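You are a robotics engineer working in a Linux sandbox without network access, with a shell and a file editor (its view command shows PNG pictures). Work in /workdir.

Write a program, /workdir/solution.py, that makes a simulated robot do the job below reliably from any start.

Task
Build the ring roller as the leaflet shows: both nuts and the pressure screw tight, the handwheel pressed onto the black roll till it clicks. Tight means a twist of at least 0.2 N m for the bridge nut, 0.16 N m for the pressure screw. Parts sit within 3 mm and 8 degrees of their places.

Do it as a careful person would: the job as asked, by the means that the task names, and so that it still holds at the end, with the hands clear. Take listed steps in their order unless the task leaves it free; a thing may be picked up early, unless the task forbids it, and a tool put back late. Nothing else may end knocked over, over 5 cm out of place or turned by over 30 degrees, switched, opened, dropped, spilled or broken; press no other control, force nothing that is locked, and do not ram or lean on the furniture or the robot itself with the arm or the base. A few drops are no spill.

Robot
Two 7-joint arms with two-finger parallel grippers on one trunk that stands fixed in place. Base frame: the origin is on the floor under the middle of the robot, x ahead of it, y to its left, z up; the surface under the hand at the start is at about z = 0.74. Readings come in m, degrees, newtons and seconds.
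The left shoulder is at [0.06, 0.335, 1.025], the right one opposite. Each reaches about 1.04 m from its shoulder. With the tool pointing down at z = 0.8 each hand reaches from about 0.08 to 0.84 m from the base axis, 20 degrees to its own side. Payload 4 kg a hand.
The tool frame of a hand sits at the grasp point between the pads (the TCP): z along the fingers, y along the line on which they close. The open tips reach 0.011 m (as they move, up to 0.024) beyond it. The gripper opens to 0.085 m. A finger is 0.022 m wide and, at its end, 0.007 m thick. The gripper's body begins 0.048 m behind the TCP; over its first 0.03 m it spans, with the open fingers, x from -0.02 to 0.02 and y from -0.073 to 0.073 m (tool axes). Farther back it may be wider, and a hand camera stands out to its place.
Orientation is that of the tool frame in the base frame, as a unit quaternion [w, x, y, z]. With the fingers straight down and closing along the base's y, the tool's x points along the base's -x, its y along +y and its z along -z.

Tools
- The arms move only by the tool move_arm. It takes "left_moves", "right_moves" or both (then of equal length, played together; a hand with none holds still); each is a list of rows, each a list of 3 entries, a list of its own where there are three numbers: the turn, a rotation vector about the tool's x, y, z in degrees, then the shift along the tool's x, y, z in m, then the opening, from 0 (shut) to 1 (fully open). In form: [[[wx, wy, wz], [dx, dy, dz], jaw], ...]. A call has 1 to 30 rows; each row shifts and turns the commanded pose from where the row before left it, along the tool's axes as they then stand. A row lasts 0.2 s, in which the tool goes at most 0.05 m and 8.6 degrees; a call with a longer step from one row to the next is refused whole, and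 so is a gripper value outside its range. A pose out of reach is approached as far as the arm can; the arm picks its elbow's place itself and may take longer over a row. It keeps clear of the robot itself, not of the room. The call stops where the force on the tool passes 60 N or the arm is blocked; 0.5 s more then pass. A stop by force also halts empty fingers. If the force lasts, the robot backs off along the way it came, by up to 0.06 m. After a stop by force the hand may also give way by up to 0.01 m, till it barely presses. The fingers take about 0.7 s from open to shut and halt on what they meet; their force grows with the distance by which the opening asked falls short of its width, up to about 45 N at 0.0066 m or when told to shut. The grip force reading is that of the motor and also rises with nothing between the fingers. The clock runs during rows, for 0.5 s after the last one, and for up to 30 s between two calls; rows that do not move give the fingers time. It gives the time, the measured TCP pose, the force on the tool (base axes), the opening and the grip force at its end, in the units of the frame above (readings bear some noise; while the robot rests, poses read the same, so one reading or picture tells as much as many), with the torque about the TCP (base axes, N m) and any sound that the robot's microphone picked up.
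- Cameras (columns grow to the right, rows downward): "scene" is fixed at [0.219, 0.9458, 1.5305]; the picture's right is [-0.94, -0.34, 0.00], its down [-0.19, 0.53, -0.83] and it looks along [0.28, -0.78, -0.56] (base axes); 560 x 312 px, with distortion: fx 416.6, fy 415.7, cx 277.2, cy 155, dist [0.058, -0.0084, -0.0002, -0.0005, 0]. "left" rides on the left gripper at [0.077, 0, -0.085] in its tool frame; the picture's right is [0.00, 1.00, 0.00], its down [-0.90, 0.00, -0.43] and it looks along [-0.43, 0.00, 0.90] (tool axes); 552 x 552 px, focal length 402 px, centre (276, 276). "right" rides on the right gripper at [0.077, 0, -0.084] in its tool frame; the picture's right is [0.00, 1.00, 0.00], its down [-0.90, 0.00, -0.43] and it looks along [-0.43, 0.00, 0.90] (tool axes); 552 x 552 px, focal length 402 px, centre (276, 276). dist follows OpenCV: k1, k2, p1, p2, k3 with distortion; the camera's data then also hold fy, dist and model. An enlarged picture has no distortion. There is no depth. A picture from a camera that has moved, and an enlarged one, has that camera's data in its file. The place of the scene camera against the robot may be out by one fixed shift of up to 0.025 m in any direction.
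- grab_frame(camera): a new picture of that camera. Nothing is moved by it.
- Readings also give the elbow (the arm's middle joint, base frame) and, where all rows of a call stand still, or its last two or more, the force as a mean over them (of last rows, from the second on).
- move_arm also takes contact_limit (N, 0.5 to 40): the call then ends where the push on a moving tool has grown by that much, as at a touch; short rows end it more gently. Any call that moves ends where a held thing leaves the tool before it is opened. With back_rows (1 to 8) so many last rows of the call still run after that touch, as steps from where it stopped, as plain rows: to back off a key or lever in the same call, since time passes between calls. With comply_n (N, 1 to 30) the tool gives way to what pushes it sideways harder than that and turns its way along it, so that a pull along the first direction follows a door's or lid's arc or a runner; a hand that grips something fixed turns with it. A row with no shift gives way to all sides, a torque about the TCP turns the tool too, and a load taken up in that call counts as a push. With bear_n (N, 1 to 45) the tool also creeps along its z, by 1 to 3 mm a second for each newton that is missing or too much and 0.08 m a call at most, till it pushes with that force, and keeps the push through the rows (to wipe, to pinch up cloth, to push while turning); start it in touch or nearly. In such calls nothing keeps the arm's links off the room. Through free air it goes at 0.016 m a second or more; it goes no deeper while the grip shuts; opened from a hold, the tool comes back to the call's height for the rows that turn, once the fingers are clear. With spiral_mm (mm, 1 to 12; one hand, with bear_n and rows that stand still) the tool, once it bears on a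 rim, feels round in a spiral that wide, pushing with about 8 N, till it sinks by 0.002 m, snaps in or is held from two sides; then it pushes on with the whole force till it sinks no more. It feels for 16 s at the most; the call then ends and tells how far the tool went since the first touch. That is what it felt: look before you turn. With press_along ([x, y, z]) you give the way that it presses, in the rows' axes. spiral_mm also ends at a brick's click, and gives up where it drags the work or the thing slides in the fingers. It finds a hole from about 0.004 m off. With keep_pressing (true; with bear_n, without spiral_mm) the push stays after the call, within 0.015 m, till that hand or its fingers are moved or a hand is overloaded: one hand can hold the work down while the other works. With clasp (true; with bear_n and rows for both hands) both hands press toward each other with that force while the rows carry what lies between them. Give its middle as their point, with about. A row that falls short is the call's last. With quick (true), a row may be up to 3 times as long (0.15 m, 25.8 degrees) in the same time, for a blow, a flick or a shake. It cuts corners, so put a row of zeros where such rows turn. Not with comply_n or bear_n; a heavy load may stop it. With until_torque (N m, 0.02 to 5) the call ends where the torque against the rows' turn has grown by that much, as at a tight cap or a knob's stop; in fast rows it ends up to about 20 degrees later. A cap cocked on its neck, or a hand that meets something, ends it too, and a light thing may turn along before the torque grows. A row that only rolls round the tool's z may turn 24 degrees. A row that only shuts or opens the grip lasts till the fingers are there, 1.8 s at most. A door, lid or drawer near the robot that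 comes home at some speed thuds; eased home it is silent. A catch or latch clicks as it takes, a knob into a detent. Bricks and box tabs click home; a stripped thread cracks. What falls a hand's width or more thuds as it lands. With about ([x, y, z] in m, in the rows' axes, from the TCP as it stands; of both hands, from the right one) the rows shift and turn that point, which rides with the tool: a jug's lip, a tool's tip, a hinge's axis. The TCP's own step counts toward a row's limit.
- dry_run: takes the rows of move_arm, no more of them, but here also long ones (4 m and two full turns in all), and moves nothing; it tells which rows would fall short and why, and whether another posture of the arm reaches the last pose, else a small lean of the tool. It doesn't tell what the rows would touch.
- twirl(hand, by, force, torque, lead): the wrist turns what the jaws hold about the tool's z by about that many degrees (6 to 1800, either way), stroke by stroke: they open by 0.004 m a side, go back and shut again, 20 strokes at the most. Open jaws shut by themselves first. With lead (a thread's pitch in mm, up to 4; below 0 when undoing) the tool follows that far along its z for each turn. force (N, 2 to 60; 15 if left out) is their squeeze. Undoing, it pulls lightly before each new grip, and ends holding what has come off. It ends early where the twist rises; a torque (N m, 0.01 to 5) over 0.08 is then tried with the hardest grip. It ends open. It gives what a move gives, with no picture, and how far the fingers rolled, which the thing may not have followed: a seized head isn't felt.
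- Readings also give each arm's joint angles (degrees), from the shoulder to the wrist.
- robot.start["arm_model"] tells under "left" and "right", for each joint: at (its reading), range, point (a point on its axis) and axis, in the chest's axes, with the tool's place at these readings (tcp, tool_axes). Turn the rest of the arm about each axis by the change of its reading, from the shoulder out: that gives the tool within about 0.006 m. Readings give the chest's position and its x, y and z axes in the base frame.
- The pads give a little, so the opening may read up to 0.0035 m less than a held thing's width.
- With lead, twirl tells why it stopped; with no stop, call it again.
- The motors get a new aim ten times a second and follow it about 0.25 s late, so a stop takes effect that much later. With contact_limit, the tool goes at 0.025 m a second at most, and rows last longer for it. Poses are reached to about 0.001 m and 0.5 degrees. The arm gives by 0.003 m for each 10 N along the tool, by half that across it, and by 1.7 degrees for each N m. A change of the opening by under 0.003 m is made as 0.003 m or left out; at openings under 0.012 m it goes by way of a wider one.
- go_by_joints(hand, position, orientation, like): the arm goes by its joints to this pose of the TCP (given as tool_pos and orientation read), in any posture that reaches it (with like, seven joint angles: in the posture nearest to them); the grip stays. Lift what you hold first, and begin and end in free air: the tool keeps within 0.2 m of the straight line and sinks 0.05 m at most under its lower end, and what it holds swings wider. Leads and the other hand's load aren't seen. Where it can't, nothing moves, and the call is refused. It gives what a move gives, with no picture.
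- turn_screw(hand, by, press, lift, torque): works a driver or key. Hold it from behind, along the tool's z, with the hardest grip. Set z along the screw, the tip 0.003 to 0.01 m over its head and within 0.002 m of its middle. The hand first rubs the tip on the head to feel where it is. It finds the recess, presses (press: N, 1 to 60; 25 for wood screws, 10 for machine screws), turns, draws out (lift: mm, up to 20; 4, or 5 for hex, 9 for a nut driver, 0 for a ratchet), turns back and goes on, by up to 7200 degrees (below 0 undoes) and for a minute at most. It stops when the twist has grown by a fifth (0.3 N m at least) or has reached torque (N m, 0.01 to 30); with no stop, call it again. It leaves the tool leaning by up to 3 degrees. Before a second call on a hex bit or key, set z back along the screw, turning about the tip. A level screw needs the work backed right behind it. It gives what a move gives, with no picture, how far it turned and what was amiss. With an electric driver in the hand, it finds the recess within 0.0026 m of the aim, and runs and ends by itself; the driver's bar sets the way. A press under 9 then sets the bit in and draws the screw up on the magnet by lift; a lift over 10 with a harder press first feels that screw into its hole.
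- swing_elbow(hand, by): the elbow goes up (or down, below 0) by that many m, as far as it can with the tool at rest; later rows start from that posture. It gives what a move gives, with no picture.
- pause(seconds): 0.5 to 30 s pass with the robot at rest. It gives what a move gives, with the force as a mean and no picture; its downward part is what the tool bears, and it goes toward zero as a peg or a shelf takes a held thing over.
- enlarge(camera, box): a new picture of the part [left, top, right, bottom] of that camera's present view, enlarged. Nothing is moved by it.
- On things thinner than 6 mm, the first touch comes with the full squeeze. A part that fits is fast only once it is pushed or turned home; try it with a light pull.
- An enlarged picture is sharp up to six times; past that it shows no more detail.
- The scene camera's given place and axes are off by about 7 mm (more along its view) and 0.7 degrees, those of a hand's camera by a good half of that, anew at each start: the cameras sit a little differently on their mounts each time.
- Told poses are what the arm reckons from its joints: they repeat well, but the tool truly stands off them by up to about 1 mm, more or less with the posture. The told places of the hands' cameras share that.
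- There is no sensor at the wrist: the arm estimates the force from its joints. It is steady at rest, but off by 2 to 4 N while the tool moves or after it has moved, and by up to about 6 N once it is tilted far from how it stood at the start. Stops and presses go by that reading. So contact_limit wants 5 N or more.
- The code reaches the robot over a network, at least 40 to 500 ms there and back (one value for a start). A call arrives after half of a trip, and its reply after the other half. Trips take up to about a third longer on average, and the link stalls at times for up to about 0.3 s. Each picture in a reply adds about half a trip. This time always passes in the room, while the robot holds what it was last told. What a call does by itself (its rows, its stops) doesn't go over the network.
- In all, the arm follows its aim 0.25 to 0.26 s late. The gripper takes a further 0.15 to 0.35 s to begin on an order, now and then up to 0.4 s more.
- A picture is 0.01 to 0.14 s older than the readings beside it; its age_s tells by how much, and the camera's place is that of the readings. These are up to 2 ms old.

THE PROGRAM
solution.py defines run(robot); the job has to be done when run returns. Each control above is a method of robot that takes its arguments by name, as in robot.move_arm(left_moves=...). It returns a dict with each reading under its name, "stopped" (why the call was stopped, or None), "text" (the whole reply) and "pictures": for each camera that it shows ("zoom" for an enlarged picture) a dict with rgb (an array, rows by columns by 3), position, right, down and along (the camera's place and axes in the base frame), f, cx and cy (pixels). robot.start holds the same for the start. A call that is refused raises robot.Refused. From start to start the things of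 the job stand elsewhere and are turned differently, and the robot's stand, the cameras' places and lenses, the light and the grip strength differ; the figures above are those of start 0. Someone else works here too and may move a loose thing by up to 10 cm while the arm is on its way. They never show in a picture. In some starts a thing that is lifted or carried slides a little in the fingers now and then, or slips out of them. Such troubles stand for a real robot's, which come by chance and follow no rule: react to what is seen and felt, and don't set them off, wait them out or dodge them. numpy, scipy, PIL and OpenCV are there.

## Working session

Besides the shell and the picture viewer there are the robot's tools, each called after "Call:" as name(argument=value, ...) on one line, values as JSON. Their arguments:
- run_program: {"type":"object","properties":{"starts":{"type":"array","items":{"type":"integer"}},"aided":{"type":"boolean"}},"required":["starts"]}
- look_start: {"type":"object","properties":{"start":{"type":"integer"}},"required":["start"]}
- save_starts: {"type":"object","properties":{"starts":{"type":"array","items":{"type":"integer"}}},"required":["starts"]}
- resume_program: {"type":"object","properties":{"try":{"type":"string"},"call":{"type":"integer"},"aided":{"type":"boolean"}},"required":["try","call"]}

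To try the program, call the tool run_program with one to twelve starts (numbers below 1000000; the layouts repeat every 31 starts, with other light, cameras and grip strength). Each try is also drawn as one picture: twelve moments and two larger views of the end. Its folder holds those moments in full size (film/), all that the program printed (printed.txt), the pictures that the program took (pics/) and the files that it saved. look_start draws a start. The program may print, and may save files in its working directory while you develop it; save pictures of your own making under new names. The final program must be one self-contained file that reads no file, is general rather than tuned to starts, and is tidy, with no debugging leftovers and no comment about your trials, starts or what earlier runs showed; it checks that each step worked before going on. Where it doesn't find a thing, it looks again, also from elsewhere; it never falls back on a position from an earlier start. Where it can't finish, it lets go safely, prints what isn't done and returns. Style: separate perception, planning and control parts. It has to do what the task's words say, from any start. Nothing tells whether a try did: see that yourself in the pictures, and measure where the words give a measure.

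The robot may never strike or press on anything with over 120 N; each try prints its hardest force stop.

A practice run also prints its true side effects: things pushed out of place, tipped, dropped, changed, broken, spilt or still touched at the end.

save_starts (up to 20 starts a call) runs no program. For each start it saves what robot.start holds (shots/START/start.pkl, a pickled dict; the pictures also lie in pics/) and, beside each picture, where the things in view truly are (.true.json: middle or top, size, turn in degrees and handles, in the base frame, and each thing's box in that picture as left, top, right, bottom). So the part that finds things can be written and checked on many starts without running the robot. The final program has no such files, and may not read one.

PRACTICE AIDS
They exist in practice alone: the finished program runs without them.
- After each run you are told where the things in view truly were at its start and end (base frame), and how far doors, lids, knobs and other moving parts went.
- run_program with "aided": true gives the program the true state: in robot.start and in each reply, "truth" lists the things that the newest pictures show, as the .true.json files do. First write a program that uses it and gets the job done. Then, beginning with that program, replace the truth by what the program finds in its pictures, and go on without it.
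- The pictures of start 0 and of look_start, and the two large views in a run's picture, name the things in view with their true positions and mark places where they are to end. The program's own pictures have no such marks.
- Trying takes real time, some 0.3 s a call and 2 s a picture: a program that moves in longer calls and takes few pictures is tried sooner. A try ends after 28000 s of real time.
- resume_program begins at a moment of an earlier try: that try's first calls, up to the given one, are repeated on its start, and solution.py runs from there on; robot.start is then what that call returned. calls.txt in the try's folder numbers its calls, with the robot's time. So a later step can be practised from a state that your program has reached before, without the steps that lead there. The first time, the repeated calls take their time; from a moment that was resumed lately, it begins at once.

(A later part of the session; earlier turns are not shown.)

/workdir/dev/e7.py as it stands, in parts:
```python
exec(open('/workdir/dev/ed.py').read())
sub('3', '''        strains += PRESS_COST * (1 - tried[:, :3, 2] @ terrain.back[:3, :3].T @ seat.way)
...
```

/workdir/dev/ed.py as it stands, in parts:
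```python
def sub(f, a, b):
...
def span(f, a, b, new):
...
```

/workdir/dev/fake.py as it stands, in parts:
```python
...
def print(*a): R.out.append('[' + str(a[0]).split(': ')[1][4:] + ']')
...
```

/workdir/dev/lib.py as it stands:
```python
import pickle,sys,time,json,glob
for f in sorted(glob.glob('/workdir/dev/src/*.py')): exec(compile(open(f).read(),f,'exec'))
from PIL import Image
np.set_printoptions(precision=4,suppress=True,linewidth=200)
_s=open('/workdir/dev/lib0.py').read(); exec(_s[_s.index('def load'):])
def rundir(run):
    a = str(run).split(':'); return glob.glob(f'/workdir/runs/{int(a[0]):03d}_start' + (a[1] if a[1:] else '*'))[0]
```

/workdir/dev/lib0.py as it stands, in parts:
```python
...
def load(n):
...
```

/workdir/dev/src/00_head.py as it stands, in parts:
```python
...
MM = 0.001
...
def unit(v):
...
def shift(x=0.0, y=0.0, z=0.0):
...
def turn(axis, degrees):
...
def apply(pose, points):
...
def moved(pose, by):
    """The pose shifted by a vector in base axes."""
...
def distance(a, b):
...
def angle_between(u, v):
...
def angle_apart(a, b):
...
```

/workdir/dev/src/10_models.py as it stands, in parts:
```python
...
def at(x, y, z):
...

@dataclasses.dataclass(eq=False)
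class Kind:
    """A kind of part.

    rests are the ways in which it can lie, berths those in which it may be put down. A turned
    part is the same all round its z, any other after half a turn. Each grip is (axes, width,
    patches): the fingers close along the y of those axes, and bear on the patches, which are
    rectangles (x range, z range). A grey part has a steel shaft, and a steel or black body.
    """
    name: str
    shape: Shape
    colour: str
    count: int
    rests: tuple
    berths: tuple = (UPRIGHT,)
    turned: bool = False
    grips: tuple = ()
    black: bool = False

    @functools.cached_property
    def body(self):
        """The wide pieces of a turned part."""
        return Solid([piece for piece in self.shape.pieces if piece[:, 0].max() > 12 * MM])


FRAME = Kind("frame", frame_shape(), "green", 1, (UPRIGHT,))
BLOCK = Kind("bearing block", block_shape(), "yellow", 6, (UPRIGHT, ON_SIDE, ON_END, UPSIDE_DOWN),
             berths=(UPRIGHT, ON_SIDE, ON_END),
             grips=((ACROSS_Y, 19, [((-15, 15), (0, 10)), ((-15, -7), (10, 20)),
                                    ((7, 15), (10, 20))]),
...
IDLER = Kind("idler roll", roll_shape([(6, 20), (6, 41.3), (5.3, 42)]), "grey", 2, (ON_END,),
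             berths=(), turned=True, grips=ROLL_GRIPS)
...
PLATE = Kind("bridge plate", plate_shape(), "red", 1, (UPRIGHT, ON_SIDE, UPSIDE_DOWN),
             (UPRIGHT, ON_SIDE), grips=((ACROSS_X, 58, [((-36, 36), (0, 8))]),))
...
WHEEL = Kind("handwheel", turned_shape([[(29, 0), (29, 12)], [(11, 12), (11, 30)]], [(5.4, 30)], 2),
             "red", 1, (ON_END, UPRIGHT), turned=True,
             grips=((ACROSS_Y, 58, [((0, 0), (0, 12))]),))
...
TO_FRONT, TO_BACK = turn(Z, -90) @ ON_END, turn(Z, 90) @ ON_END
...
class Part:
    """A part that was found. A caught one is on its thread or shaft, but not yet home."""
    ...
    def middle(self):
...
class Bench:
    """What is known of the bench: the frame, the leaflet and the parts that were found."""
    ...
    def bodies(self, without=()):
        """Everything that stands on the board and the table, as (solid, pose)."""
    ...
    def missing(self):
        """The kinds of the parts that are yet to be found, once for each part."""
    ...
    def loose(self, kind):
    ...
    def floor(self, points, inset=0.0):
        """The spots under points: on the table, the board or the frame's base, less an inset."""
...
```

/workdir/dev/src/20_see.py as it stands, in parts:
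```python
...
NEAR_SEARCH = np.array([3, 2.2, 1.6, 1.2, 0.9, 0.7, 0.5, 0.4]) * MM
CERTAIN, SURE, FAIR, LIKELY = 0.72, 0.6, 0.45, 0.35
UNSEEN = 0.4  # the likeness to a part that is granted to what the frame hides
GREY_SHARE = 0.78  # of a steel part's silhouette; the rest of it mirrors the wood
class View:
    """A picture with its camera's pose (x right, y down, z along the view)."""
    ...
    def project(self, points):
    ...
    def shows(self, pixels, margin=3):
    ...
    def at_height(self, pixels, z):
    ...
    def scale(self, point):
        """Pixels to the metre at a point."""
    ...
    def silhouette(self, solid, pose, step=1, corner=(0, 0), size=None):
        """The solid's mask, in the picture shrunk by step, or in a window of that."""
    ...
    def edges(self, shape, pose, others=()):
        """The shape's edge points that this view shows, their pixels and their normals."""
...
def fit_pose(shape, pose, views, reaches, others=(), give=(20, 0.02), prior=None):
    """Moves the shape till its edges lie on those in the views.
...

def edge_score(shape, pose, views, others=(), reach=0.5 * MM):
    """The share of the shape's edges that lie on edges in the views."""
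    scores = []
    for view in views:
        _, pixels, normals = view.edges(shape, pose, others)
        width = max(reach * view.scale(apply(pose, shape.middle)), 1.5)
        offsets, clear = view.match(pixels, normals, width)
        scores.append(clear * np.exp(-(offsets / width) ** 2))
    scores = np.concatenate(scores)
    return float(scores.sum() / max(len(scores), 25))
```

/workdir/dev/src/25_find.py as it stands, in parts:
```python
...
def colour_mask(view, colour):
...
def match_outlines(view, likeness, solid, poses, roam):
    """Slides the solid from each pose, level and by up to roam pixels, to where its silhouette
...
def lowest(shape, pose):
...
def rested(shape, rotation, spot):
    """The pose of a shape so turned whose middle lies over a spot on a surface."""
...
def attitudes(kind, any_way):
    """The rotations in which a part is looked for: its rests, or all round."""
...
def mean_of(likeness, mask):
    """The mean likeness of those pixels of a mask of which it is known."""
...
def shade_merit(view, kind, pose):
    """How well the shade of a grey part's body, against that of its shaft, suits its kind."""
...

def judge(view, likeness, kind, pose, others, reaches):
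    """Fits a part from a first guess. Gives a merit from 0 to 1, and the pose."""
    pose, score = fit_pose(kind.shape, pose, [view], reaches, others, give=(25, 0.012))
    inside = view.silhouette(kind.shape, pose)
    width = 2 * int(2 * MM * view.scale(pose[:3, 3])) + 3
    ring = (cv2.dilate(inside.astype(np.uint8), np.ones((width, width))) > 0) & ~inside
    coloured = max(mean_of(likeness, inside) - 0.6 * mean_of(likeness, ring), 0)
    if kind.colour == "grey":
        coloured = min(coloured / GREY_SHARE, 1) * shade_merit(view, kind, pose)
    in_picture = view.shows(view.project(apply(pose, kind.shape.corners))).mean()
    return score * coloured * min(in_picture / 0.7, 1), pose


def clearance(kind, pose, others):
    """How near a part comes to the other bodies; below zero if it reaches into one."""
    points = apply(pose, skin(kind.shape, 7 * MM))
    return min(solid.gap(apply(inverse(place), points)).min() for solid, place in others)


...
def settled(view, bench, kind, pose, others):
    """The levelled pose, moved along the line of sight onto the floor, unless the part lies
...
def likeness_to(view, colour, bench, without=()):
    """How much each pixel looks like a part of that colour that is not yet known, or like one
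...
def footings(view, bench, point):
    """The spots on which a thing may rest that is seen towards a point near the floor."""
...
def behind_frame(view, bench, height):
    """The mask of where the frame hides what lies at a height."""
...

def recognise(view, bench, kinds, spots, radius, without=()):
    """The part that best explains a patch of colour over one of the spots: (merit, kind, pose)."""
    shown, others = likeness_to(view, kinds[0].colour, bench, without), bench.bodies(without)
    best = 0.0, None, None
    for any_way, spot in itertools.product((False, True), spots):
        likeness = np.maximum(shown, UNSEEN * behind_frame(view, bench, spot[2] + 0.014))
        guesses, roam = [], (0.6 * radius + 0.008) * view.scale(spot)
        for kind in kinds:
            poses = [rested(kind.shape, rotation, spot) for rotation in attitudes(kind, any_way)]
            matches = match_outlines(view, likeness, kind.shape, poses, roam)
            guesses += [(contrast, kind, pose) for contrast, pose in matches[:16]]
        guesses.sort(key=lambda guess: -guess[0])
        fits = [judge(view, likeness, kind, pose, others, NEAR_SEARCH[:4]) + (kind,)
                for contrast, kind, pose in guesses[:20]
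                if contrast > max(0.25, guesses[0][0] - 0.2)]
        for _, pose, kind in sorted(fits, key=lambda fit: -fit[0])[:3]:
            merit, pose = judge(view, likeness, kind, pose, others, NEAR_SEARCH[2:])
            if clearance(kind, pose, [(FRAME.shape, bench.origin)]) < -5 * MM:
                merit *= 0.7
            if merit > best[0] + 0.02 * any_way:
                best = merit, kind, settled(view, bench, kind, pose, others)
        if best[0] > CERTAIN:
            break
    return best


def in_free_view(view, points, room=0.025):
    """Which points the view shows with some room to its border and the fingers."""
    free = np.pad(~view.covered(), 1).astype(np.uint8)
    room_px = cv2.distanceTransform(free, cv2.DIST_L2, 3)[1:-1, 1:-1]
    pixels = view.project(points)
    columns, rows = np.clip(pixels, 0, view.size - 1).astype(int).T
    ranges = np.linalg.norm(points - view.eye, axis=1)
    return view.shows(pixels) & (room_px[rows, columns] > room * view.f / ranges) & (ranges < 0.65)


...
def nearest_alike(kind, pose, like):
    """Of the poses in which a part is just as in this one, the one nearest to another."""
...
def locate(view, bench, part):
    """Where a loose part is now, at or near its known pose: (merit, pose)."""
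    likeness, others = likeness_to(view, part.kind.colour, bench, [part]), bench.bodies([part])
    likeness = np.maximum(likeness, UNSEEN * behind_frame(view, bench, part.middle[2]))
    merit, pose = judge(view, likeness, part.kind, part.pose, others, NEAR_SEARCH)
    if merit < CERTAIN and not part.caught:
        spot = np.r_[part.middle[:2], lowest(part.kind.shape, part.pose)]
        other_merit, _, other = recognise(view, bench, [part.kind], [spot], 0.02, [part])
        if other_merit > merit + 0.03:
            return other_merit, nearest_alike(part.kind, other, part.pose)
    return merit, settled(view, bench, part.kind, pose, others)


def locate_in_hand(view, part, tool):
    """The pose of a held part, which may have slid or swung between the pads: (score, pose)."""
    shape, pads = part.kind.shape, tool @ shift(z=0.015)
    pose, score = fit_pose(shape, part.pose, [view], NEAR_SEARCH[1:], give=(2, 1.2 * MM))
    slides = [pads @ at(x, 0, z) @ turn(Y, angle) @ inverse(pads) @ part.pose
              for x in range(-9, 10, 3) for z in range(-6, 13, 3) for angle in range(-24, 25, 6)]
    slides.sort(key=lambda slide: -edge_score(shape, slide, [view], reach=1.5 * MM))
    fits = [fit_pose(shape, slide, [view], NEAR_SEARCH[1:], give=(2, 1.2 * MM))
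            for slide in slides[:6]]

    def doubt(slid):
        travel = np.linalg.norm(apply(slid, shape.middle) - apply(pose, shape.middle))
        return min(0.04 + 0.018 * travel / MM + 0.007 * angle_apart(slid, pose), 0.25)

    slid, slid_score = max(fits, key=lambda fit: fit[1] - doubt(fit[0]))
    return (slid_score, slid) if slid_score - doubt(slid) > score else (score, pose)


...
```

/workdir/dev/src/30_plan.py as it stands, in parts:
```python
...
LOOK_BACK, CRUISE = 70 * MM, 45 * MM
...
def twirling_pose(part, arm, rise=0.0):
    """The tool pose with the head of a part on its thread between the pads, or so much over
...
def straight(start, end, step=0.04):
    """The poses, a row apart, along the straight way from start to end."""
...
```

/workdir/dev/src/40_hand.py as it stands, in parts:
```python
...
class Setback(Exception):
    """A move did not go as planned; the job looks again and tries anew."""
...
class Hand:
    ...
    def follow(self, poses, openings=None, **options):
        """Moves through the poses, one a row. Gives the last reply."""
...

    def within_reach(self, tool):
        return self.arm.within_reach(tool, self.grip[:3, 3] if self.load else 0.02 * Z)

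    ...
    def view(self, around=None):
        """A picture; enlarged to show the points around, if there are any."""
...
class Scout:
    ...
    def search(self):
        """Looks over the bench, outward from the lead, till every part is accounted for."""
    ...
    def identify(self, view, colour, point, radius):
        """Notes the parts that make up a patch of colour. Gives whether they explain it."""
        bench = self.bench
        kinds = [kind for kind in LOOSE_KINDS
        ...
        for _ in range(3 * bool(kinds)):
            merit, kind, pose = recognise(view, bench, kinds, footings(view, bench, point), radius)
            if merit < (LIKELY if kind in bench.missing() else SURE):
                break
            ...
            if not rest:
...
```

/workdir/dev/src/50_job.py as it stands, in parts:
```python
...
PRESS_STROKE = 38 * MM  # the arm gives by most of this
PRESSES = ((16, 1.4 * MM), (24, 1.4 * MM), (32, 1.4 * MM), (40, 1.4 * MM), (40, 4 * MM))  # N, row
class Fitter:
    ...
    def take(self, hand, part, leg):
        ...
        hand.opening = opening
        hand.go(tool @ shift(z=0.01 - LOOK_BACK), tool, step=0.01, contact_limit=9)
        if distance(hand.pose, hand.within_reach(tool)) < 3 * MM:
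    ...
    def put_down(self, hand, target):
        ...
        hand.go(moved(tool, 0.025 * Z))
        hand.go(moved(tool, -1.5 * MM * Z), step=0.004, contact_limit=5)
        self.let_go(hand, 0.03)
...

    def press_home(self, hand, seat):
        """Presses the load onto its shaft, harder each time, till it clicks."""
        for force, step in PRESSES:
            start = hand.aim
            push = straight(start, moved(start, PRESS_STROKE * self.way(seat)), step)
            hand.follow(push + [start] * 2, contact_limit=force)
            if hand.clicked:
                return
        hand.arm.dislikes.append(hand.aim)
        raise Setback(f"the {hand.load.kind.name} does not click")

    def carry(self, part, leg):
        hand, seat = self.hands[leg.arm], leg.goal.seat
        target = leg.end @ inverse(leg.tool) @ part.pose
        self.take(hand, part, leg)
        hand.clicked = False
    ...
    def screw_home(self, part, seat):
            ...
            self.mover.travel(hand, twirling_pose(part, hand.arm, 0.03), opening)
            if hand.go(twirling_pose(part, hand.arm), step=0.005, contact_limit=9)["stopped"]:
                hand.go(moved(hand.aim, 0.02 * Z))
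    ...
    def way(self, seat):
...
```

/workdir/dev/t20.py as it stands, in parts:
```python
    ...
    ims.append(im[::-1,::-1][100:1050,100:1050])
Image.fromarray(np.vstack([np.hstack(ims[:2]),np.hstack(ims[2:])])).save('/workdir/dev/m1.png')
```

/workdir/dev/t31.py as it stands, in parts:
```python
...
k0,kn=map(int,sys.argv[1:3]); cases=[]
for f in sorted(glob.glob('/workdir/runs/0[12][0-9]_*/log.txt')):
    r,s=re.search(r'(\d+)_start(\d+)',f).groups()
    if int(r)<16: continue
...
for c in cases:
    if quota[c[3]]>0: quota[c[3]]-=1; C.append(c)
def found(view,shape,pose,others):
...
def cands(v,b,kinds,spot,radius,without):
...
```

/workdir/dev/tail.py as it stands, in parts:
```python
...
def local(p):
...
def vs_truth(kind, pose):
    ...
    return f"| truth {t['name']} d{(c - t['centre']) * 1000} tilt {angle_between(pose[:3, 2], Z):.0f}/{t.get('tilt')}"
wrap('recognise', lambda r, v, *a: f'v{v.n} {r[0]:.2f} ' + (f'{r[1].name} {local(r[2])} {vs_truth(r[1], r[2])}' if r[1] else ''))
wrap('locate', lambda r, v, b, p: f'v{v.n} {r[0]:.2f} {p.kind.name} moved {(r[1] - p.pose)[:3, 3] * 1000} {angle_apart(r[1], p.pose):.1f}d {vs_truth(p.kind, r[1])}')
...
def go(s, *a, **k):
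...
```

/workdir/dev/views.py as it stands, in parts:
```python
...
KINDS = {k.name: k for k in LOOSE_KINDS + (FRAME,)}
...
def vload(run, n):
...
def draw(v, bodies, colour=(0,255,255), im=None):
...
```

```bash
cd /workdir && sed -i 's/if quota\[c\[3\]\]>0/if quota.get(c[3],0)>0/' dev/t31.py && export OMP_NUM_THREADS=1 OPENBLAS_NUM_THREADS=1; time (python3 dev/t31.py 0 2 & python3 dev/t31.py 1 2; wait)
cat > dev/t32.py <<'E'
__name__='x'; exec(open('/workdir/dev/views.py').read())
R=sum((pickle.load(open(f'/workdir/dev/cand{k}.pkl','rb')) for k in (0,1)),[])
def length(f,cell=2.5):
    px,s=f
    if not len(s): return 0
    _,inv=np.unique(np.floor(px/cell),axis=0,return_inverse=True); best=np.zeros(inv.max()+1); np.maximum.at(best,inv.ravel(),s); return best.sum()
for r in R:
    k=KINDS[r['kind']]; m=apply(r['true'],k.shape.middle); ray=unit(m-r['eye'])
    for c in r['c']:
        d=apply(c['p'],KINDS[c['kind']].shape.middle)-m
        c['ang']=angle_apart(nearest_alike(k,c['p'],r['true']),r['true']) if not k.turned else angle_between(c['p'][:3,2],r['true'][:3,2])
        if k is IDLER: c['ang']=min(c['ang'],180-c['ang'])
        c['ok']=c['kind']==r['kind'] and c['ang']<20; c['L0']=length(c['f0']); c['L1']=length(c['f1']); sp=KINDS[c['kind']].shape.spacing/MM
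        c['S0']=c['f0'][1].sum()*sp; c['S1']=c['f1'][1].sum()*sp
pickle.dump(R,open('/workdir/dev/cands.pkl','wb'))
for name,key in [('merit',lambda c,i:c['m'+i])]+[(f'{L}^{a}',lambda c,i,a=a,L=L:c['m'+i]*c[L+i]**a) for L in 'LS' for a in (.3,.5,1)]:
    out={}
    for r in R:
        good=[key(c,'1') for c in r['c'] if c['ok']]; bad=[key(c,'1') for c in r['c'] if not c['ok']]
        if good: out.setdefault(r['kind'],[]).append(max(bad,default=0)/max(good))
    print(name,' | '.join(f"{k.split()[-1][-5:]} {np.sort(v)[::-1][:3].round(2)}" for k,v in sorted(out.items())))
print([ (r['run'],r['n'],r['kind']) for r in R if not any(c['ok'] for c in r['c'])])
E
python3 dev/t32.py
```

```text
305
304
merit block [1.22 1.21 1.17] | nut [1.22 0.83 0.77] | plate [1.   0.99 0.98] | roll [0.91 0.89 0.87] | wheel [0.97 0.89 0.88] | roll [0.45 0.4  0.36] | screw [0.98 0.87 0.85] | yoke [0.95 0.74 0.74]
L^0.3 block [1.22 1.18 1.14] | nut [1.1  0.76 0.76] | plate [1.06 0.87 0.86] | roll [0.87 0.86 0.85] | wheel [0.85 0.79 0.78] | roll [0.47 0.39 0.36] | screw [0.99 0.87 0.77] | yoke [0.97 0.75 0.61]
L^0.5 block [1.27 1.22 1.16] | nut [1.1  0.75 0.75] | plate [1.11 0.8  0.8 ] | roll [0.85 0.85 0.82] | wheel [0.77 0.74 0.72] | roll [0.49 0.39 0.37] | screw [1.   0.86 0.72] | yoke [1.   0.75 0.6 ]
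L^1 block [1.64 1.21 1.16] | nut [1.12 0.75 0.73] | plate [1.24 0.67 0.67] | roll [0.83 0.81 0.74] | wheel [0.67 0.63 0.62] | roll [0.52 0.38 0.38] | screw [1.03 0.85 0.62] | yoke [1.1  0.75 0.6 ]
S^0.3 block [1.19 1.19 1.14] | nut [1.18 0.79 0.71] | plate [1.08 0.91 0.9 ] | roll [0.87 0.85 0.84] | wheel [0.85 0.79 0.78] | roll [0.48 0.4  0.36] | screw [1.01 0.9  0.76] | yoke [1.13 0.83 0.62]
S^0.5 block [1.25 1.18 1.17] | nut [1.24 0.76 0.69] | plate [1.14 0.86 0.85] | roll [0.85 0.83 0.82] | wheel [0.78 0.73 0.72] | roll [0.49 0.4  0.36] | screw [1.04 0.92 0.72] | yoke [1.3  0.86 0.62]
S^1 block [1.56 1.14 1.12] | nut [1.41 0.69 0.64] | plate [1.3  0.76 0.73] | roll [0.8  0.78 0.76] | wheel [0.66 0.63 0.62] | roll [0.54 0.4  0.35] | screw [1.11 0.98 0.6 ] | yoke [1.86 0.93 0.7 ]
[('020:87', 360, 'handwheel'), ('020:33', 254, 'bridge nut'), ('020:60', 389, 'handwheel'), ('020:36', 362, 'handwheel'), ('020:87', 362, 'handwheel'), ('020:60', 391, 'handwheel'), ('020:36', 360, 'handwheel'), ('017:16', 26, 'bearing block'), ('018:59', 323, 'pressure screw')]
real	3m1.973s
user	5m56.384s
sys	0m1.958s
```

```bash
cd /workdir && cat > dev/t33.py <<'E'
__name__='x'; exec(open('/workdir/dev/views.py').read())
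R=pickle.load(open('/workdir/dev/cands.pkl','rb')); ims=[]
key=lambda c:c['m1']*c['L1']**.5
for r in R:
    good=[c for c in r['c'] if c['ok']]; bad=[c for c in r['c'] if not c['ok']]
    if good and bad:
        g,b=max(good,key=key),max(bad,key=key); r0=max(c['m1'] for c in bad)/max(c['m1'] for c in good)
        if key(b)/key(g)>.97 or r0>1:
            print(r['run'],r['n'],r['kind'],f"good {g['m1']:.2f} L{g['L1']:.0f} a{g['ang']:.0f} | bad {b['kind']} {b['m1']:.2f} L{b['L1']:.0f} a{b['ang']:.0f} | old {r0:.2f} new {key(b)/key(g):.2f} truetilt {angle_between(r['true'][:3,2],Z):.0f}")
            v=vload(r['run'],r['n']); im=draw(v,[(KINDS[b['kind']].shape,b['p'])]); im=cv2.resize(im,(300,300),interpolation=cv2.INTER_AREA); cv2.putText(im,f"{r['run']} {r['n']}",(3,14),0,.5,(255,255,255),1); ims.append(im)
while len(ims)%5: ims.append(0*ims[0])
Image.fromarray(np.vstack([np.hstack(ims[i:i+5]) for i in range(0,len(ims),5)])).save('/workdir/dev/m1.png')
E
python3 dev/t33.py
```

```text
020:53 69 bearing block good 0.50 L43 a10 | bad bearing block 0.47 L46 a112 | old 1.09 new 0.95 truetilt 21
017:16 175 bearing block good 0.32 L45 a17 | bad bearing block 0.38 L40 a148 | old 1.17 new 1.11 truetilt 29
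019:61 29 bearing block good 0.51 L88 a11 | bad bearing block 0.62 L80 a180 | old 1.21 new 1.16 truetilt 22
017:3 190 yoke good 0.34 L56 a13 | bad yoke 0.31 L67 a173 | old 0.95 new 1.00 truetilt 9
020:82 306 pressure screw good 0.27 L47 a14 | bad pressure screw 0.26 L50 a35 | old 0.98 new 1.00 truetilt 62
019:61 69 bearing block good 0.67 L64 a10 | bad bearing block 0.82 L63 a180 | old 1.22 new 1.22 truetilt 22
018:55 52 bearing block good 0.87 L46 a5 | bad bearing block 0.85 L76 a180 | old 0.99 new 1.27 truetilt 180
020:60 34 bridge plate good 0.72 L147 a1 | bad bridge plate 0.72 L182 a180 | old 1.00 new 1.11 truetilt 180
018:59 262 bridge nut good 0.24 L31 a18 | bad bridge nut 0.26 L32 a116 | old 1.22 new 1.10 truetilt 65
```

View /workdir/dev/m1.png

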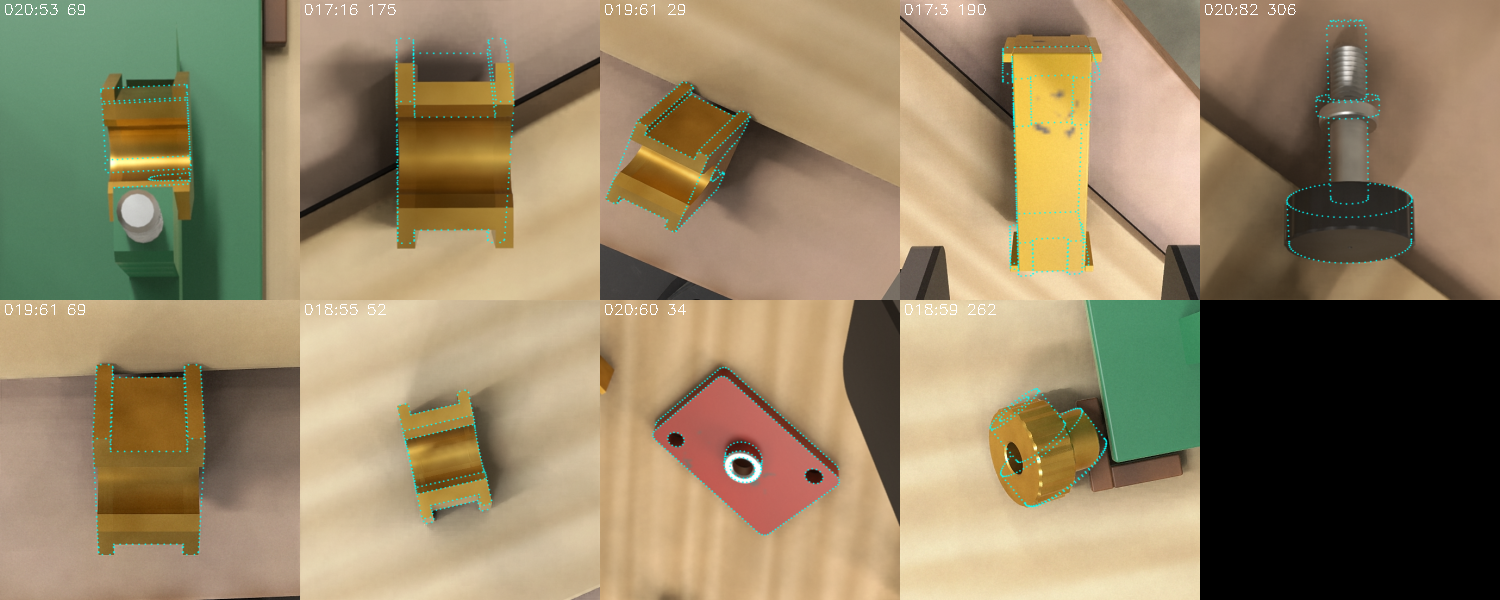

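```bash
cd /workdir && cp -r dev/src dev/src_021 && python3 - <<'E'
exec(open('/workdir/dev/ed.py').read())
span('2','def edge_score(',None,'''def edge_hits(shape, pose, view, others=(), reach=0.5 * MM):
    """The pixels of the shape's edge points, and how well each lies on an edge in the view."""
    _, pixels, normals = view.edges(shape, pose, others)
    width = max(reach * view.scale(apply(pose, shape.middle)), 1.5)
    offsets, clear = view.match(pixels, normals, width)
    return pixels, clear * np.exp(-(offsets / width) ** 2)


def edge_score(shape, pose, views, others=(), reach=0.5 * MM):
    """The share of the shape's edges that lie on edges in the views."""
    hits = np.concatenate([edge_hits(shape, pose, view, others, reach)[1] for view in views])
    return float(hits.sum() / max(len(hits), 25))


def traced_length(shape, pose, view, others, cell=2.5 * MM):
    """About what length of the view's edges the shape accounts for."""
    pixels, hits = edge_hits(shape, pose, view, others)
    order = np.argsort(-hits)
    cells = pixels[order] // (cell * view.scale(apply(pose, shape.middle)))
    return cell * float(hits[order][np.unique(cells, axis=0, return_index=True)[1]].sum())
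''')
span('25','def judge(','def clearance(','''@dataclasses.dataclass
class Match:
    """A part's pose as a view suggests it.

    The merit, from 0 to 1, tells how well the part's edges and colour are borne out. The weight,
    by which rivals are ranked, also grows with how much of the picture the part explains: turned
    over, a part may fit its outline just as well, but not the edges inside it.
    """
    kind: Kind = None
    pose: np.ndarray = None
    merit: float = 0.0
    weight: float = 0.0


def judge(view, likeness, kind, pose, others, reaches):
    """Fits a part from a first guess."""
    pose, score = fit_pose(kind.shape, pose, [view], reaches, others, give=(25, 0.012))
    inside = view.silhouette(kind.shape, pose)
    width = 2 * int(2 * MM * view.scale(pose[:3, 3])) + 3
    ring = (cv2.dilate(inside.astype(np.uint8), np.ones((width, width))) > 0) & ~inside
    coloured = max(mean_of(likeness, inside) - 0.6 * mean_of(likeness, ring), 0)
    if kind.colour == "grey":
        coloured = min(coloured / GREY_SHARE, 1) * shade_merit(view, kind, pose)
    in_picture = view.shows(view.project(apply(pose, kind.shape.corners))).mean()
    merit = score * coloured * min(in_picture / 0.7, 1)
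    return Match(kind, pose, merit, merit * np.sqrt(traced_length(kind.shape, pose, view, others)))


''')
span('25','def recognise(','def in_free_view(','''def recognise(view, bench, kinds, spots, radius, without=()):
    """The match that best explains a patch of colour over one of the spots."""
    shown, others = likeness_to(view, kinds[0].colour, bench, without), bench.bodies(without)
    best = Match()
    for any_way, spot in itertools.product((False, True), spots):
        likeness = np.maximum(shown, UNSEEN * behind_frame(view, bench, spot[2] + 0.014))
        guesses, roam = [], (0.6 * radius + 0.008) * view.scale(spot)
        for kind in kinds:
            poses = [rested(kind.shape, rotation, spot) for rotation in attitudes(kind, any_way)]
            outlines = match_outlines(view, likeness, kind.shape, poses, roam)
            guesses += [(contrast, kind, pose) for contrast, pose in outlines[:16]]
        guesses.sort(key=lambda guess: -guess[0])
        matches = [judge(view, likeness, kind, pose, others, NEAR_SEARCH[:4])
                   for contrast, kind, pose in guesses[:20]
                   if contrast > max(0.25, guesses[0][0] - 0.2)]
        for rough in sorted(matches, key=lambda match: -match.weight)[:3]:
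            match = judge(view, likeness, rough.kind, rough.pose, others, NEAR_SEARCH[2:])
            if clearance(match.kind, match.pose, [(FRAME.shape, bench.origin)]) < -5 * MM:
                match.merit, match.weight = 0.7 * match.merit, 0.7 * match.weight
            if match.weight > best.weight * (1 + 0.03 * any_way):
                best, match.pose = match, settled(view, bench, match.kind, match.pose, others)
        if best.merit > CERTAIN:
            break
    return best


''')
span('25','    merit, pose = judge(view, likeness, part.kind, part.pose','def locate_in_hand','''    known = judge(view, likeness, part.kind, part.pose, others, NEAR_SEARCH)
    spot = np.r_[part.middle[:2], lowest(part.kind.shape, part.pose)]
    rival = Match() if part.caught else recognise(view, bench, [part.kind], [spot], 0.02, [part])
    if rival.weight > known.weight * (1.1 if known.merit > CERTAIN else 1.05):
        return rival.merit, nearest_alike(part.kind, rival.pose, part.pose)
    return known.merit, settled(view, bench, part.kind, known.pose, others)


''')
sub('4','''            merit, kind, pose = recognise(view, bench, kinds, footings(view, bench, point), radius)
            if merit < (LIKELY if kind in bench.missing() else SURE):''','''            match = recognise(view, bench, kinds, footings(view, bench, point), radius)
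            kind, pose = match.kind, match.pose
            if match.merit < (LIKELY if kind in bench.missing() else SURE):''')
sub('4','''    def within_reach(self, tool):
        return self.arm''','''    def feel(self, *goals, step, force):
        """Moves from goal to goal till the tool meets something. Gives whether it did.
        The force reading may jump as the arm sets off, so a stop right there is tried again."""
        start, stopped = self.pose, self.go(*goals, step=step, contact_limit=force)["stopped"]
        if stopped and distance(start, self.pose) < distance(start, goals[-1]) / 3:
            stopped = self.go(*goals, step=step, contact_limit=force)["stopped"]
        return bool(stopped)

    def within_reach(self, tool):
        return self.arm''')
sub('5','hand.go(tool @ shift(z=0.01 - LOOK_BACK), tool, step=0.01, contact_limit=9)','hand.feel(tool @ shift(z=0.01 - LOOK_BACK), tool, step=0.01, force=9)')
sub('5','hand.go(moved(tool, -1.5 * MM * Z), step=0.004, contact_limit=5)','hand.feel(moved(tool, -1.5 * MM * Z), step=0.004, force=5)')
sub('5','''if hand.go(twirling_pose(part, hand.arm), step=0.005, contact_limit=9)["stopped"]:''','''if hand.feel(twirling_pose(part, hand.arm), step=0.005, force=9):''')
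span('5','    def press_home(','    def carry(','''    def press_home(self, hand, seat):
        """Presses the load onto its shaft, harder each time, till it clicks. If it doesn't, it
        is left there only if the shaft is felt to bear it."""
        for force, step in PRESSES:
            start = hand.aim
            push = straight(start, moved(start, PRESS_STROKE * self.way(seat)), step)
            hand.follow(push + [start] * 2, contact_limit=force)
            if hand.clicked:
                return
        hand.arm.dislikes.append(start)
        hand.load.caught = hand.feel(moved(start, -0.008 * Z), step=0.001, force=6)
        hand.go(start if hand.load.caught else moved(start, -1.5 * seat.depth * self.way(seat)))
        raise Setback(f"the {hand.load.kind.name} does not click")

''')
sub('tail.py',"""f'v{v.n} {r[0]:.2f} ' + (f'{r[1].name} {local(r[2])} {vs_truth(r[1], r[2])}' if r[1] else ''))""","""f'v{v.n} {r.merit:.2f} ' + (f'{r.kind.name} {local(r.pose)} {vs_truth(r.kind, r.pose)}' if r.kind else ''))""")
E
grep -n "press_home" -A12 dev/src_021/50_job.py | head -14; grep -n "back_rows" dev/src*/50_job.py | head; dev/rng.sh 20 74 385 398 220
```

```text
118:    def press_home(self, hand, seat):
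119-        """Presses the load onto its shaft, harder each time, till it clicks."""
120-        for force, step in PRESSES:
121-            start = hand.aim
122-            push = straight(start, moved(start, PRESS_STROKE * self.way(seat)), step)
123-            hand.follow(push + [start] * 2, contact_limit=force)
124-            if hand.clicked:
125-                return
126-        hand.arm.dislikes.append(hand.aim)
127-        raise Setback(f"the {hand.load.kind.name} does not click")
128-
129-    def carry(self, part, leg):
130-        hand, seat = self.hands[leg.arm], leg.goal.seat
--
[385 1346s] move_arm l 19 p [0.3371, 0.5616, 1.0502] F [0.7, -0.4, 0.3] w 0.0508 
[386 1350s] move_arm r 14 p [0.5112, -0.0017, 0.8285] F [0.4, 0.0, 1.1] w 0.0577 
[387 1351s] swing_elbow r 0 {'by': 0.25} p [0.5111, -0.0016, 0.8281] F [2.4, -0.7, -1.0] w 0.0577 {'right hand out of reach, approached as far as the arm can': 'row 1'}
[388 1351s] locate_in_hand v388 0.78 tool-d [-0.72 0.29 -0.21] [ 0.04 2.06 -0.25] (0.5s)
[388 1351s] locate_host v388 0.54 frame d [ 0. 0.53 -0.08] [ 0.01 -0. -0. ] (0.1s)
[389 1353s] move_arm r 1 p [0.5227, -0.0007, 0.8271] F [0.7, 0.0, 0.9] w 0.0577 
[390 1356s] move_arm r 12 {'contact_limit': 7} p [0.5428, 0.0012, 0.8268] F [-3.6, -2.2, 0.7] w 0.0577 
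[390 1356s] insert short 0.6 (37.8s)
[391 1358s] move_arm r 30 {'contact_limit': 16} p [0.5429, 0.0012, 0.8268] F [-3.9, -2.1, 1.1] w 0.0577 stopped in row 9 (right hand): the force on the tool changed by as much as was asked
[392 1362s] move_arm r 30 {'contact_limit': 24} p [0.5439, 0.001, 0.8267] F [-2.2, -0.5, 1.9] w 0.0577 stopped in row 13 (right hand): the force on the tool changed by as much as was asked
[393 1363s] move_arm r 3 p [0.5444, 0.0011, 0.8636] F [0.7, 1.9, 0.6] w 0.0753 
[394 1363s] locate_host v394 0.81 frame d [ 1.33 0.47 -0.76] [0.06 0. 0.03] (0.2s)
[394 1363s] locate_seated v394 handwheel 0.35 short -0.2 (0.2s)
[395 1367s] move_arm r 14 p [0.464, 0.0386, 0.8891] F [-3.5, 0.0, -0.9] w 0.0853 
[396 1369s] swing_elbow r 0 {'by': 0.25} p [0.4641, 0.0386, 0.8889] F [-3.9, 0.7, -1.5] w 0.0853 {'right hand out of reach, approached as far as the arm can': 'row 1'}
[397 1369s] locate_host v397 0.75 frame d [ 0.36 -0.02 0.77] [0.05 0.22 0.07] (0.3s)
[397 1369s] locate_seated v397 handwheel 0.58 short -0.4 (0.2s)
[397 1369s] CHECKPOINT handwheel calls 397 real 3505
[397 1369s] fill handwheel True (104.5s)
[398 1373s] move_arm r 14 p [0.4145, -0.3926, 1.0509] F [0.6, 1.9, -0.9] w 0.0853 
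[398 1373s] PRINT The ring roller is built.
[398 1373s] END real 3511
```

```bash
cd /workdir && cat > dev/t34.py <<'E'
# the reversed wheel of 021:110
__name__='x'; exec(open('/workdir/dev/views.py').read())
b=Bench(shift(.682,-.011,.75)@turn(Z,-88)); true=b.origin@at(370,-105,29)@TO_BACK
for n in (58,358):
    f=glob.glob(f'/workdir/runs/021_start110/pics/{n:03d}_*.png')[0]; p=json.load(open(f[:-3]+'json')); p['rgb']=np.array(Image.open(f).convert('RGB')); v=View(p)
    pt=v.at_height(v.size/2,.762); b.parts=[]
    m=recognise(v,b,[WHEEL,PLATE],footings(v,b,pt),.04); print(n,m.kind.name,round(m.merit,2),round(m.weight,3),angle_between(m.pose[:3,2],true[:3,2]))
    flip=Part(WHEEL,m.pose@shift(z=.012)@turn(X,180)); b.parts=[flip]
    j=judge(v,likeness_to(v,'red',b,[flip]),WHEEL,flip.pose,b.bodies([flip]),NEAR_SEARCH); print('  flipped',round(j.merit,2),round(j.weight,3))
    me,po=locate(v,b,flip); print('  locate from flipped',me,angle_between(po[:3,2],true[:3,2]))
E
cat > dev/t35.py <<'E'
# locate on all stored pre-grip views: where does it now differ from the log? t35.py part nparts
__name__='x'; exec(open('/workdir/dev/views.py').read())
import re
k0,kn=map(int,sys.argv[1:3]); cases=[]
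for f in sorted(glob.glob('/workdir/runs/0[12][0-9]_*/log.txt')):
    r,s=re.search(r'(\d+)_start(\d+)',f).groups()
    if int(r)<18: continue
    for l in open(f):
        m=re.search(r'locate v(\d+) ([\d.]+) ([a-z ]+?) moved \[([^]]*)\] ([\d.]+)d (.*)',l)
        if m: cases.append((f'{r}:{s}',)+m.groups())
ts=[]
for run,n,merit,name,mv,ang,rest in cases[k0::kn]:
    v=vload(run,n); b=v.bench; kind=KINDS[name]
    part=min(b.loose(kind),key=lambda p:np.linalg.norm(v.project(p.middle)-v.size/2)); t=time.time(); me,po=locate(v,b,part); ts.append(time.time()-t)
    d=np.linalg.norm((po-part.pose)[:3,3]*1000-np.array(mv.split(),float)); a=angle_apart(po,part.pose)
    if d>1.5 or abs(a-float(ang))>3: print(run,n,name,merit,f'-> {me:.2f} differs {d:.1f}mm angle {ang}->{a:.1f} tilt {angle_between(po[:3,2],Z):.0f}',re.sub(' +',' ',rest),flush=True)
print(len(ts),np.percentile(ts,[50,90,100]))
E
export OMP_NUM_THREADS=1 OPENBLAS_NUM_THREADS=1; python3 dev/t34.py; time (python3 dev/t35.py 0 2 & python3 dev/t35.py 1 2; wait)
```

```text
58 handwheel 0.55 0.293 0.6930453598628732
  flipped 0.58 0.251
  locate from flipped 0.548924169727851 0.6944920802974412
358 handwheel 0.53 0.239 179.72029153553316
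  flipped 0.55 0.288
  locate from flipped 0.5484071865962106 0.6649519486333985
018:37 307 pressure screw 0.60 -> 0.61 differs 9.1mm angle 2.5->6.9 tilt 75 | truth pressure screw d[-0.2 -1.52 -0.24] tilt 75/75 (0.9s)
018:40 210 bridge nut 0.68 -> 0.68 differs 4.3mm angle 1.6->9.8 tilt 0 | truth bridge nut d[-1.05 1.84 1.5 ] tilt 11/0 (0.8s)
018:40 307 pressure screw 0.59 -> 0.59 differs 17.2mm angle 2.3->9.3 tilt 69 | truth pressure screw d[ 0.67 -1.58 -0.12] tilt 75/75 (1.1s)
018:40 208 bridge nut 0.73 -> 0.73 differs 3.5mm angle 11.8->12.1 tilt 0 | truth bridge nut d[-1.31 1.4 1.35] tilt 10/0 (0.1s)
018:40 281 pressure screw 0.57 -> 0.59 differs 18.6mm angle 3.8->9.8 tilt 69 | truth pressure screw d[ 1.5 -0.67 -0.11] tilt 75/75 (0.9s)
018:40 336 pressure screw 0.55 -> 0.55 differs 2.2mm angle 2.7->2.7 tilt 65 | truth pressure screw d[-0.03 -0.68 -0.93] tilt 65/62 (0.8s)
018:42 365 handwheel 0.04 -> 0.22 differs 26.1mm angle 2.7->133.7 tilt 135 | truth bearing block d[-37.32 -27.34 8.54] tilt 90/0 (0.1s)
018:42 372 handwheel 0.04 -> 0.17 differs 14.1mm angle 6.9->9.2 tilt 90 | truth bearing block d[-33.59 -29.11 8.46] tilt 90/0 (0.1s)
018:42 379 handwheel 0.03 -> 0.15 differs 35.3mm angle 2.8->154.7 tilt 107 | truth bearing block d[-35.34 -29.51 7.28] tilt 90/0 (0.1s)
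018:42 308 pressure screw 0.60 -> 0.62 differs 4.8mm angle 2.6->2.5 tilt 75 | truth pressure screw d[ 0.72 -2.47 -0.25] tilt 75/75 (0.6s)
018:42 361 handwheel 0.04 -> 0.17 differs 14.9mm angle 4.6->9.2 tilt 90 | truth bearing block d[-33.39 -27.64 7.83] tilt 90/0 (0.1s)
018:42 368 handwheel 0.00 -> 0.13 differs 48.4mm angle 1.0->90.1 tilt 0 | truth bearing block d[-36.31 -30.07 9.12] tilt 90/0 (0.1s)
018:42 376 handwheel 0.05 -> 0.21 differs 27.0mm angle 1.5->131.9 tilt 137 | truth bearing block d[-37.85 -26.3 8.16] tilt 90/0 (0.1s)
018:51 143 bearing block 0.83 -> 0.88 differs 20.0mm angle 0.0->180.0 tilt 0 | truth bearing block d[ 0.6 -0.51 0.06] tilt 180/0 (0.1s)
018:58 280 pressure screw 0.57 -> 0.59 differs 1.6mm angle 5.7->7.4 tilt 71 | truth pressure screw d[-2. 1.24 0.43] tilt 71/70 (1.0s)
018:59 323 pressure screw 0.56 -> 0.56 differs 13.8mm angle 8.7->8.1 tilt 66 | truth pressure screw d[-0.56 1.85 1.96] tilt 67/62 (1.2s)
019:35 223 bridge nut 0.74 -> 0.74 differs 3.3mm angle 9.6->0.0 tilt 0 | truth bridge nut d[-0.41 1.99 1.28] tilt 10/0 (0.2s)
019:35 227 bridge nut 0.74 -> 0.70 differs 2.9mm angle 7.8->0.0 tilt 0 | truth bridge nut d[-0.23 1.74 1.08] tilt 8/0 (0.3s)
019:35 231 bridge nut 0.74 -> 0.70 differs 3.0mm angle 8.0->0.0 tilt 0 | truth bridge nut d[-0.25 1.69 1.1 ] tilt 8/0 (0.2s)
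020:46 252 bridge nut 0.69 -> 0.66 differs 4.2mm angle 11.0->0.0 tilt 0 | truth bridge nut d[-0.7 1.96 1.34] tilt 11/0 (0.6s)
020:60 208 bridge plate 0.74 -> 0.81 differs 15.5mm angle 0.1->180.0 tilt 0 | truth bridge plate d[ 1.72 -1.91 -0.41] tilt 180/0 (0.1s)
020:60 220 bridge plate 0.74 -> 0.81 differs 15.1mm angle 0.3->180.0 tilt 0 | truth bridge plate d[ 0.1 0.23 -0.41] tilt 180/0 (0.1s)
020:72 160 bearing block 0.83 -> 0.90 differs 20.0mm angle 0.2->180.0 tilt 0 | truth bearing block d[0.72 0.86 0.16] tilt 180/0 (0.2s)
020:74 133 bearing block 0.82 -> 0.88 differs 19.9mm angle 0.3->179.9 tilt 36 | truth bearing block d[0.56 1.08 2.35] tilt 144/36 (0.4s)
357 [0.5179 1.2611 2.1941]
358 [0.5338 1.2506 2.1177]
real	3m53.274s
user	7m32.991s
sys	0m4.195s
```

```bash
cd /workdir && cat >> dev/t34.py <<'E'
b.parts=[]
_j=judge
def judge(v,l,k,p,o,r):
    m=_j(v,l,k,p,o,r); print('   ',len(r),k.name,f'{angle_between(p[:3,2],true[:3,2]):.0f}->{angle_between(m.pose[:3,2],true[:3,2]):.0f} {m.merit:.2f} {m.weight:.3f}',(apply(p,k.shape.middle)-apply(true,k.shape.middle))*1000,(apply(m.pose,k.shape.middle)-apply(true,k.shape.middle))*1000); return m
np.set_printoptions(precision=0)
m=recognise(v,b,[WHEEL,PLATE],footings(v,b,pt),.04)
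Image.fromarray(np.hstack([draw(v,[(WHEEL.shape,po)]),np.dstack([colour_mask(v,'red')*255]*3).astype(np.uint8)])).save('/workdir/dev/m1.png')
E
python3 dev/t34.py
```

```text
58 handwheel 0.55 0.293 0.6930453598628732
  flipped 0.58 0.251
  locate from flipped 0.548924169727851 0.6944920802974412
358 handwheel 0.53 0.239 179.72029153553316
  flipped 0.55 0.288
  locate from flipped 0.5484071865962106 0.6649519486333985
    4 handwheel 158->173 0.27 0.084 [-21. -13.  -0.] [-18.  -9.   1.]
    4 handwheel 170->178 0.42 0.164 [-19. -10.  -0.] [-12.  -7.   6.]
    4 bridge plate 90->85 0.05 0.010 [-42.  -6. -21.] [-42.  -7. -23.]
    4 bridge plate 90->86 0.05 0.012 [-42.  -9. -21.] [-40.  -9. -22.]
    4 handwheel 146->143 0.21 0.053 [-23. -16.  -0.] [-22. -15.  -3.]
    4 bridge plate 90->89 0.03 0.005 [-35.  -6. -21.] [-35.  -6. -21.]
    4 handwheel 22->13 0.18 0.057 [-6. -7. -0.] [-5. -7. -3.]
    4 bridge plate 90->89 0.07 0.014 [-35.  -8. -21.] [-34.  -9. -22.]
    4 bridge plate 90->93 0.09 0.023 [-38. -11. -21.] [-39. -12. -22.]
    4 bridge plate 90->88 0.10 0.026 [-32. -10. -21.] [-30. -11. -20.]
    4 handwheel 34->37 0.16 0.048 [-10.  -7.  -0.] [-8. -4. -1.]
    4 bridge plate 90->96 0.07 0.019 [-38. -11. -21.] [-39. -10. -21.]
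    4 handwheel 46->43 0.14 0.037 [-11.  -7.  -0.] [-13.  -6.  -4.]
    4 bridge plate 90->89 0.05 0.010 [-32. -10. -21.] [-33. -10. -21.]
    4 bridge plate 90->89 0.03 0.005 [-42.  -6. -21.] [-41.  -7. -22.]
    4 handwheel 178->179 0.55 0.251 [-19.  -6.  -0.] [-9. -5.  8.]
    4 handwheel 10->6 0.25 0.091 [-6. -8. -0.] [-1. -7. -0.]
    4 bridge plate 90->89 0.05 0.011 [-32.  -8. -21.] [-33.  -7. -21.]
    4 bridge plate 90->95 0.08 0.022 [-38.  -6. -21.] [-39.  -6. -21.]
    4 bridge plate 90->89 0.09 0.021 [-35. -13. -21.] [-34. -12. -22.]
    6 handwheel 179->180 0.53 0.239 [-9. -5.  8.] [-9. -5.  8.]
    6 handwheel 178->180 0.52 0.238 [-12.  -7.   6.] [-9. -5.  7.]
    6 handwheel 6->4 0.28 0.106 [-1. -7. -0.] [ 2. -6.  2.]
    4 bridge plate 87->88 0.08 0.019 [-20.  -5. -12.] [-20.  -6. -12.]
    4 bridge plate 93->93 0.07 0.018 [-20.  -3.  -7.] [-20.  -4.  -6.]
    4 bridge plate 100->100 0.07 0.019 [-23. -12.  -5.] [-23. -11.  -3.]
    4 handwheel 152->148 0.21 0.059 [-19. -10.  -4.] [-15. -10.  -3.]
    4 bridge plate 99->99 0.08 0.021 [-20.  -3.  -5.] [-18.  -2.  -3.]
    4 bridge plate 79->79 0.09 0.021 [-20. -10. -10.] [-18. -11.  -7.]
    4 handwheel 158->155 0.23 0.069 [-19.  -7.  -4.] [-16.  -7.  -3.]
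    4 handwheel 137->142 0.19 0.051 [-17. -14.  -4.] [-19. -13.  -6.]
    4 handwheel 135->139 0.22 0.058 [-21.  -9. -11.] [-20.  -9. -11.]
    4 bridge plate 86->86 0.08 0.019 [-20.  -8. -12.] [-17.  -7.  -8.]
    4 bridge plate 68->70 0.11 0.029 [-33.  -6. -13.] [-32.  -6. -13.]
    4 handwheel 110->109 0.21 0.060 [-17.  -9. -11.] [-16.  -8. -11.]
    4 bridge plate 94->93 0.08 0.025 [-20. -10.  -7.] [-21. -10.  -8.]
    4 handwheel 132->136 0.24 0.060 [-21. -12. -11.] [-20. -12. -12.]
    4 handwheel 112->111 0.22 0.068 [-19.  -9. -11.] [-17.  -9. -12.]
    4 handwheel 131->124 0.14 0.035 [-21.  -7. -11.] [-20.  -8. -11.]
    4 bridge plate 85->86 0.07 0.019 [ -2. -16.   7.] [ -0. -17.   7.]
    4 bridge plate 106->104 0.08 0.021 [-26. -10.  -5.] [-23.  -9.  -2.]
    4 bridge plate 73->73 0.11 0.026 [-23.  -8. -10.] [-21.  -7.  -7.]
    4 bridge plate 86->90 0.09 0.022 [-17. -12. -10.] [-16. -11. -10.]
    6 handwheel 155->155 0.24 0.069 [-16.  -7.  -3.] [-15.  -7.  -2.]
    6 handwheel 111->111 0.22 0.069 [-17.  -9. -12.] [-17.  -9. -12.]
    6 handwheel 136->139 0.26 0.073 [-20. -12. -12.] [-20. -12. -11.]
```

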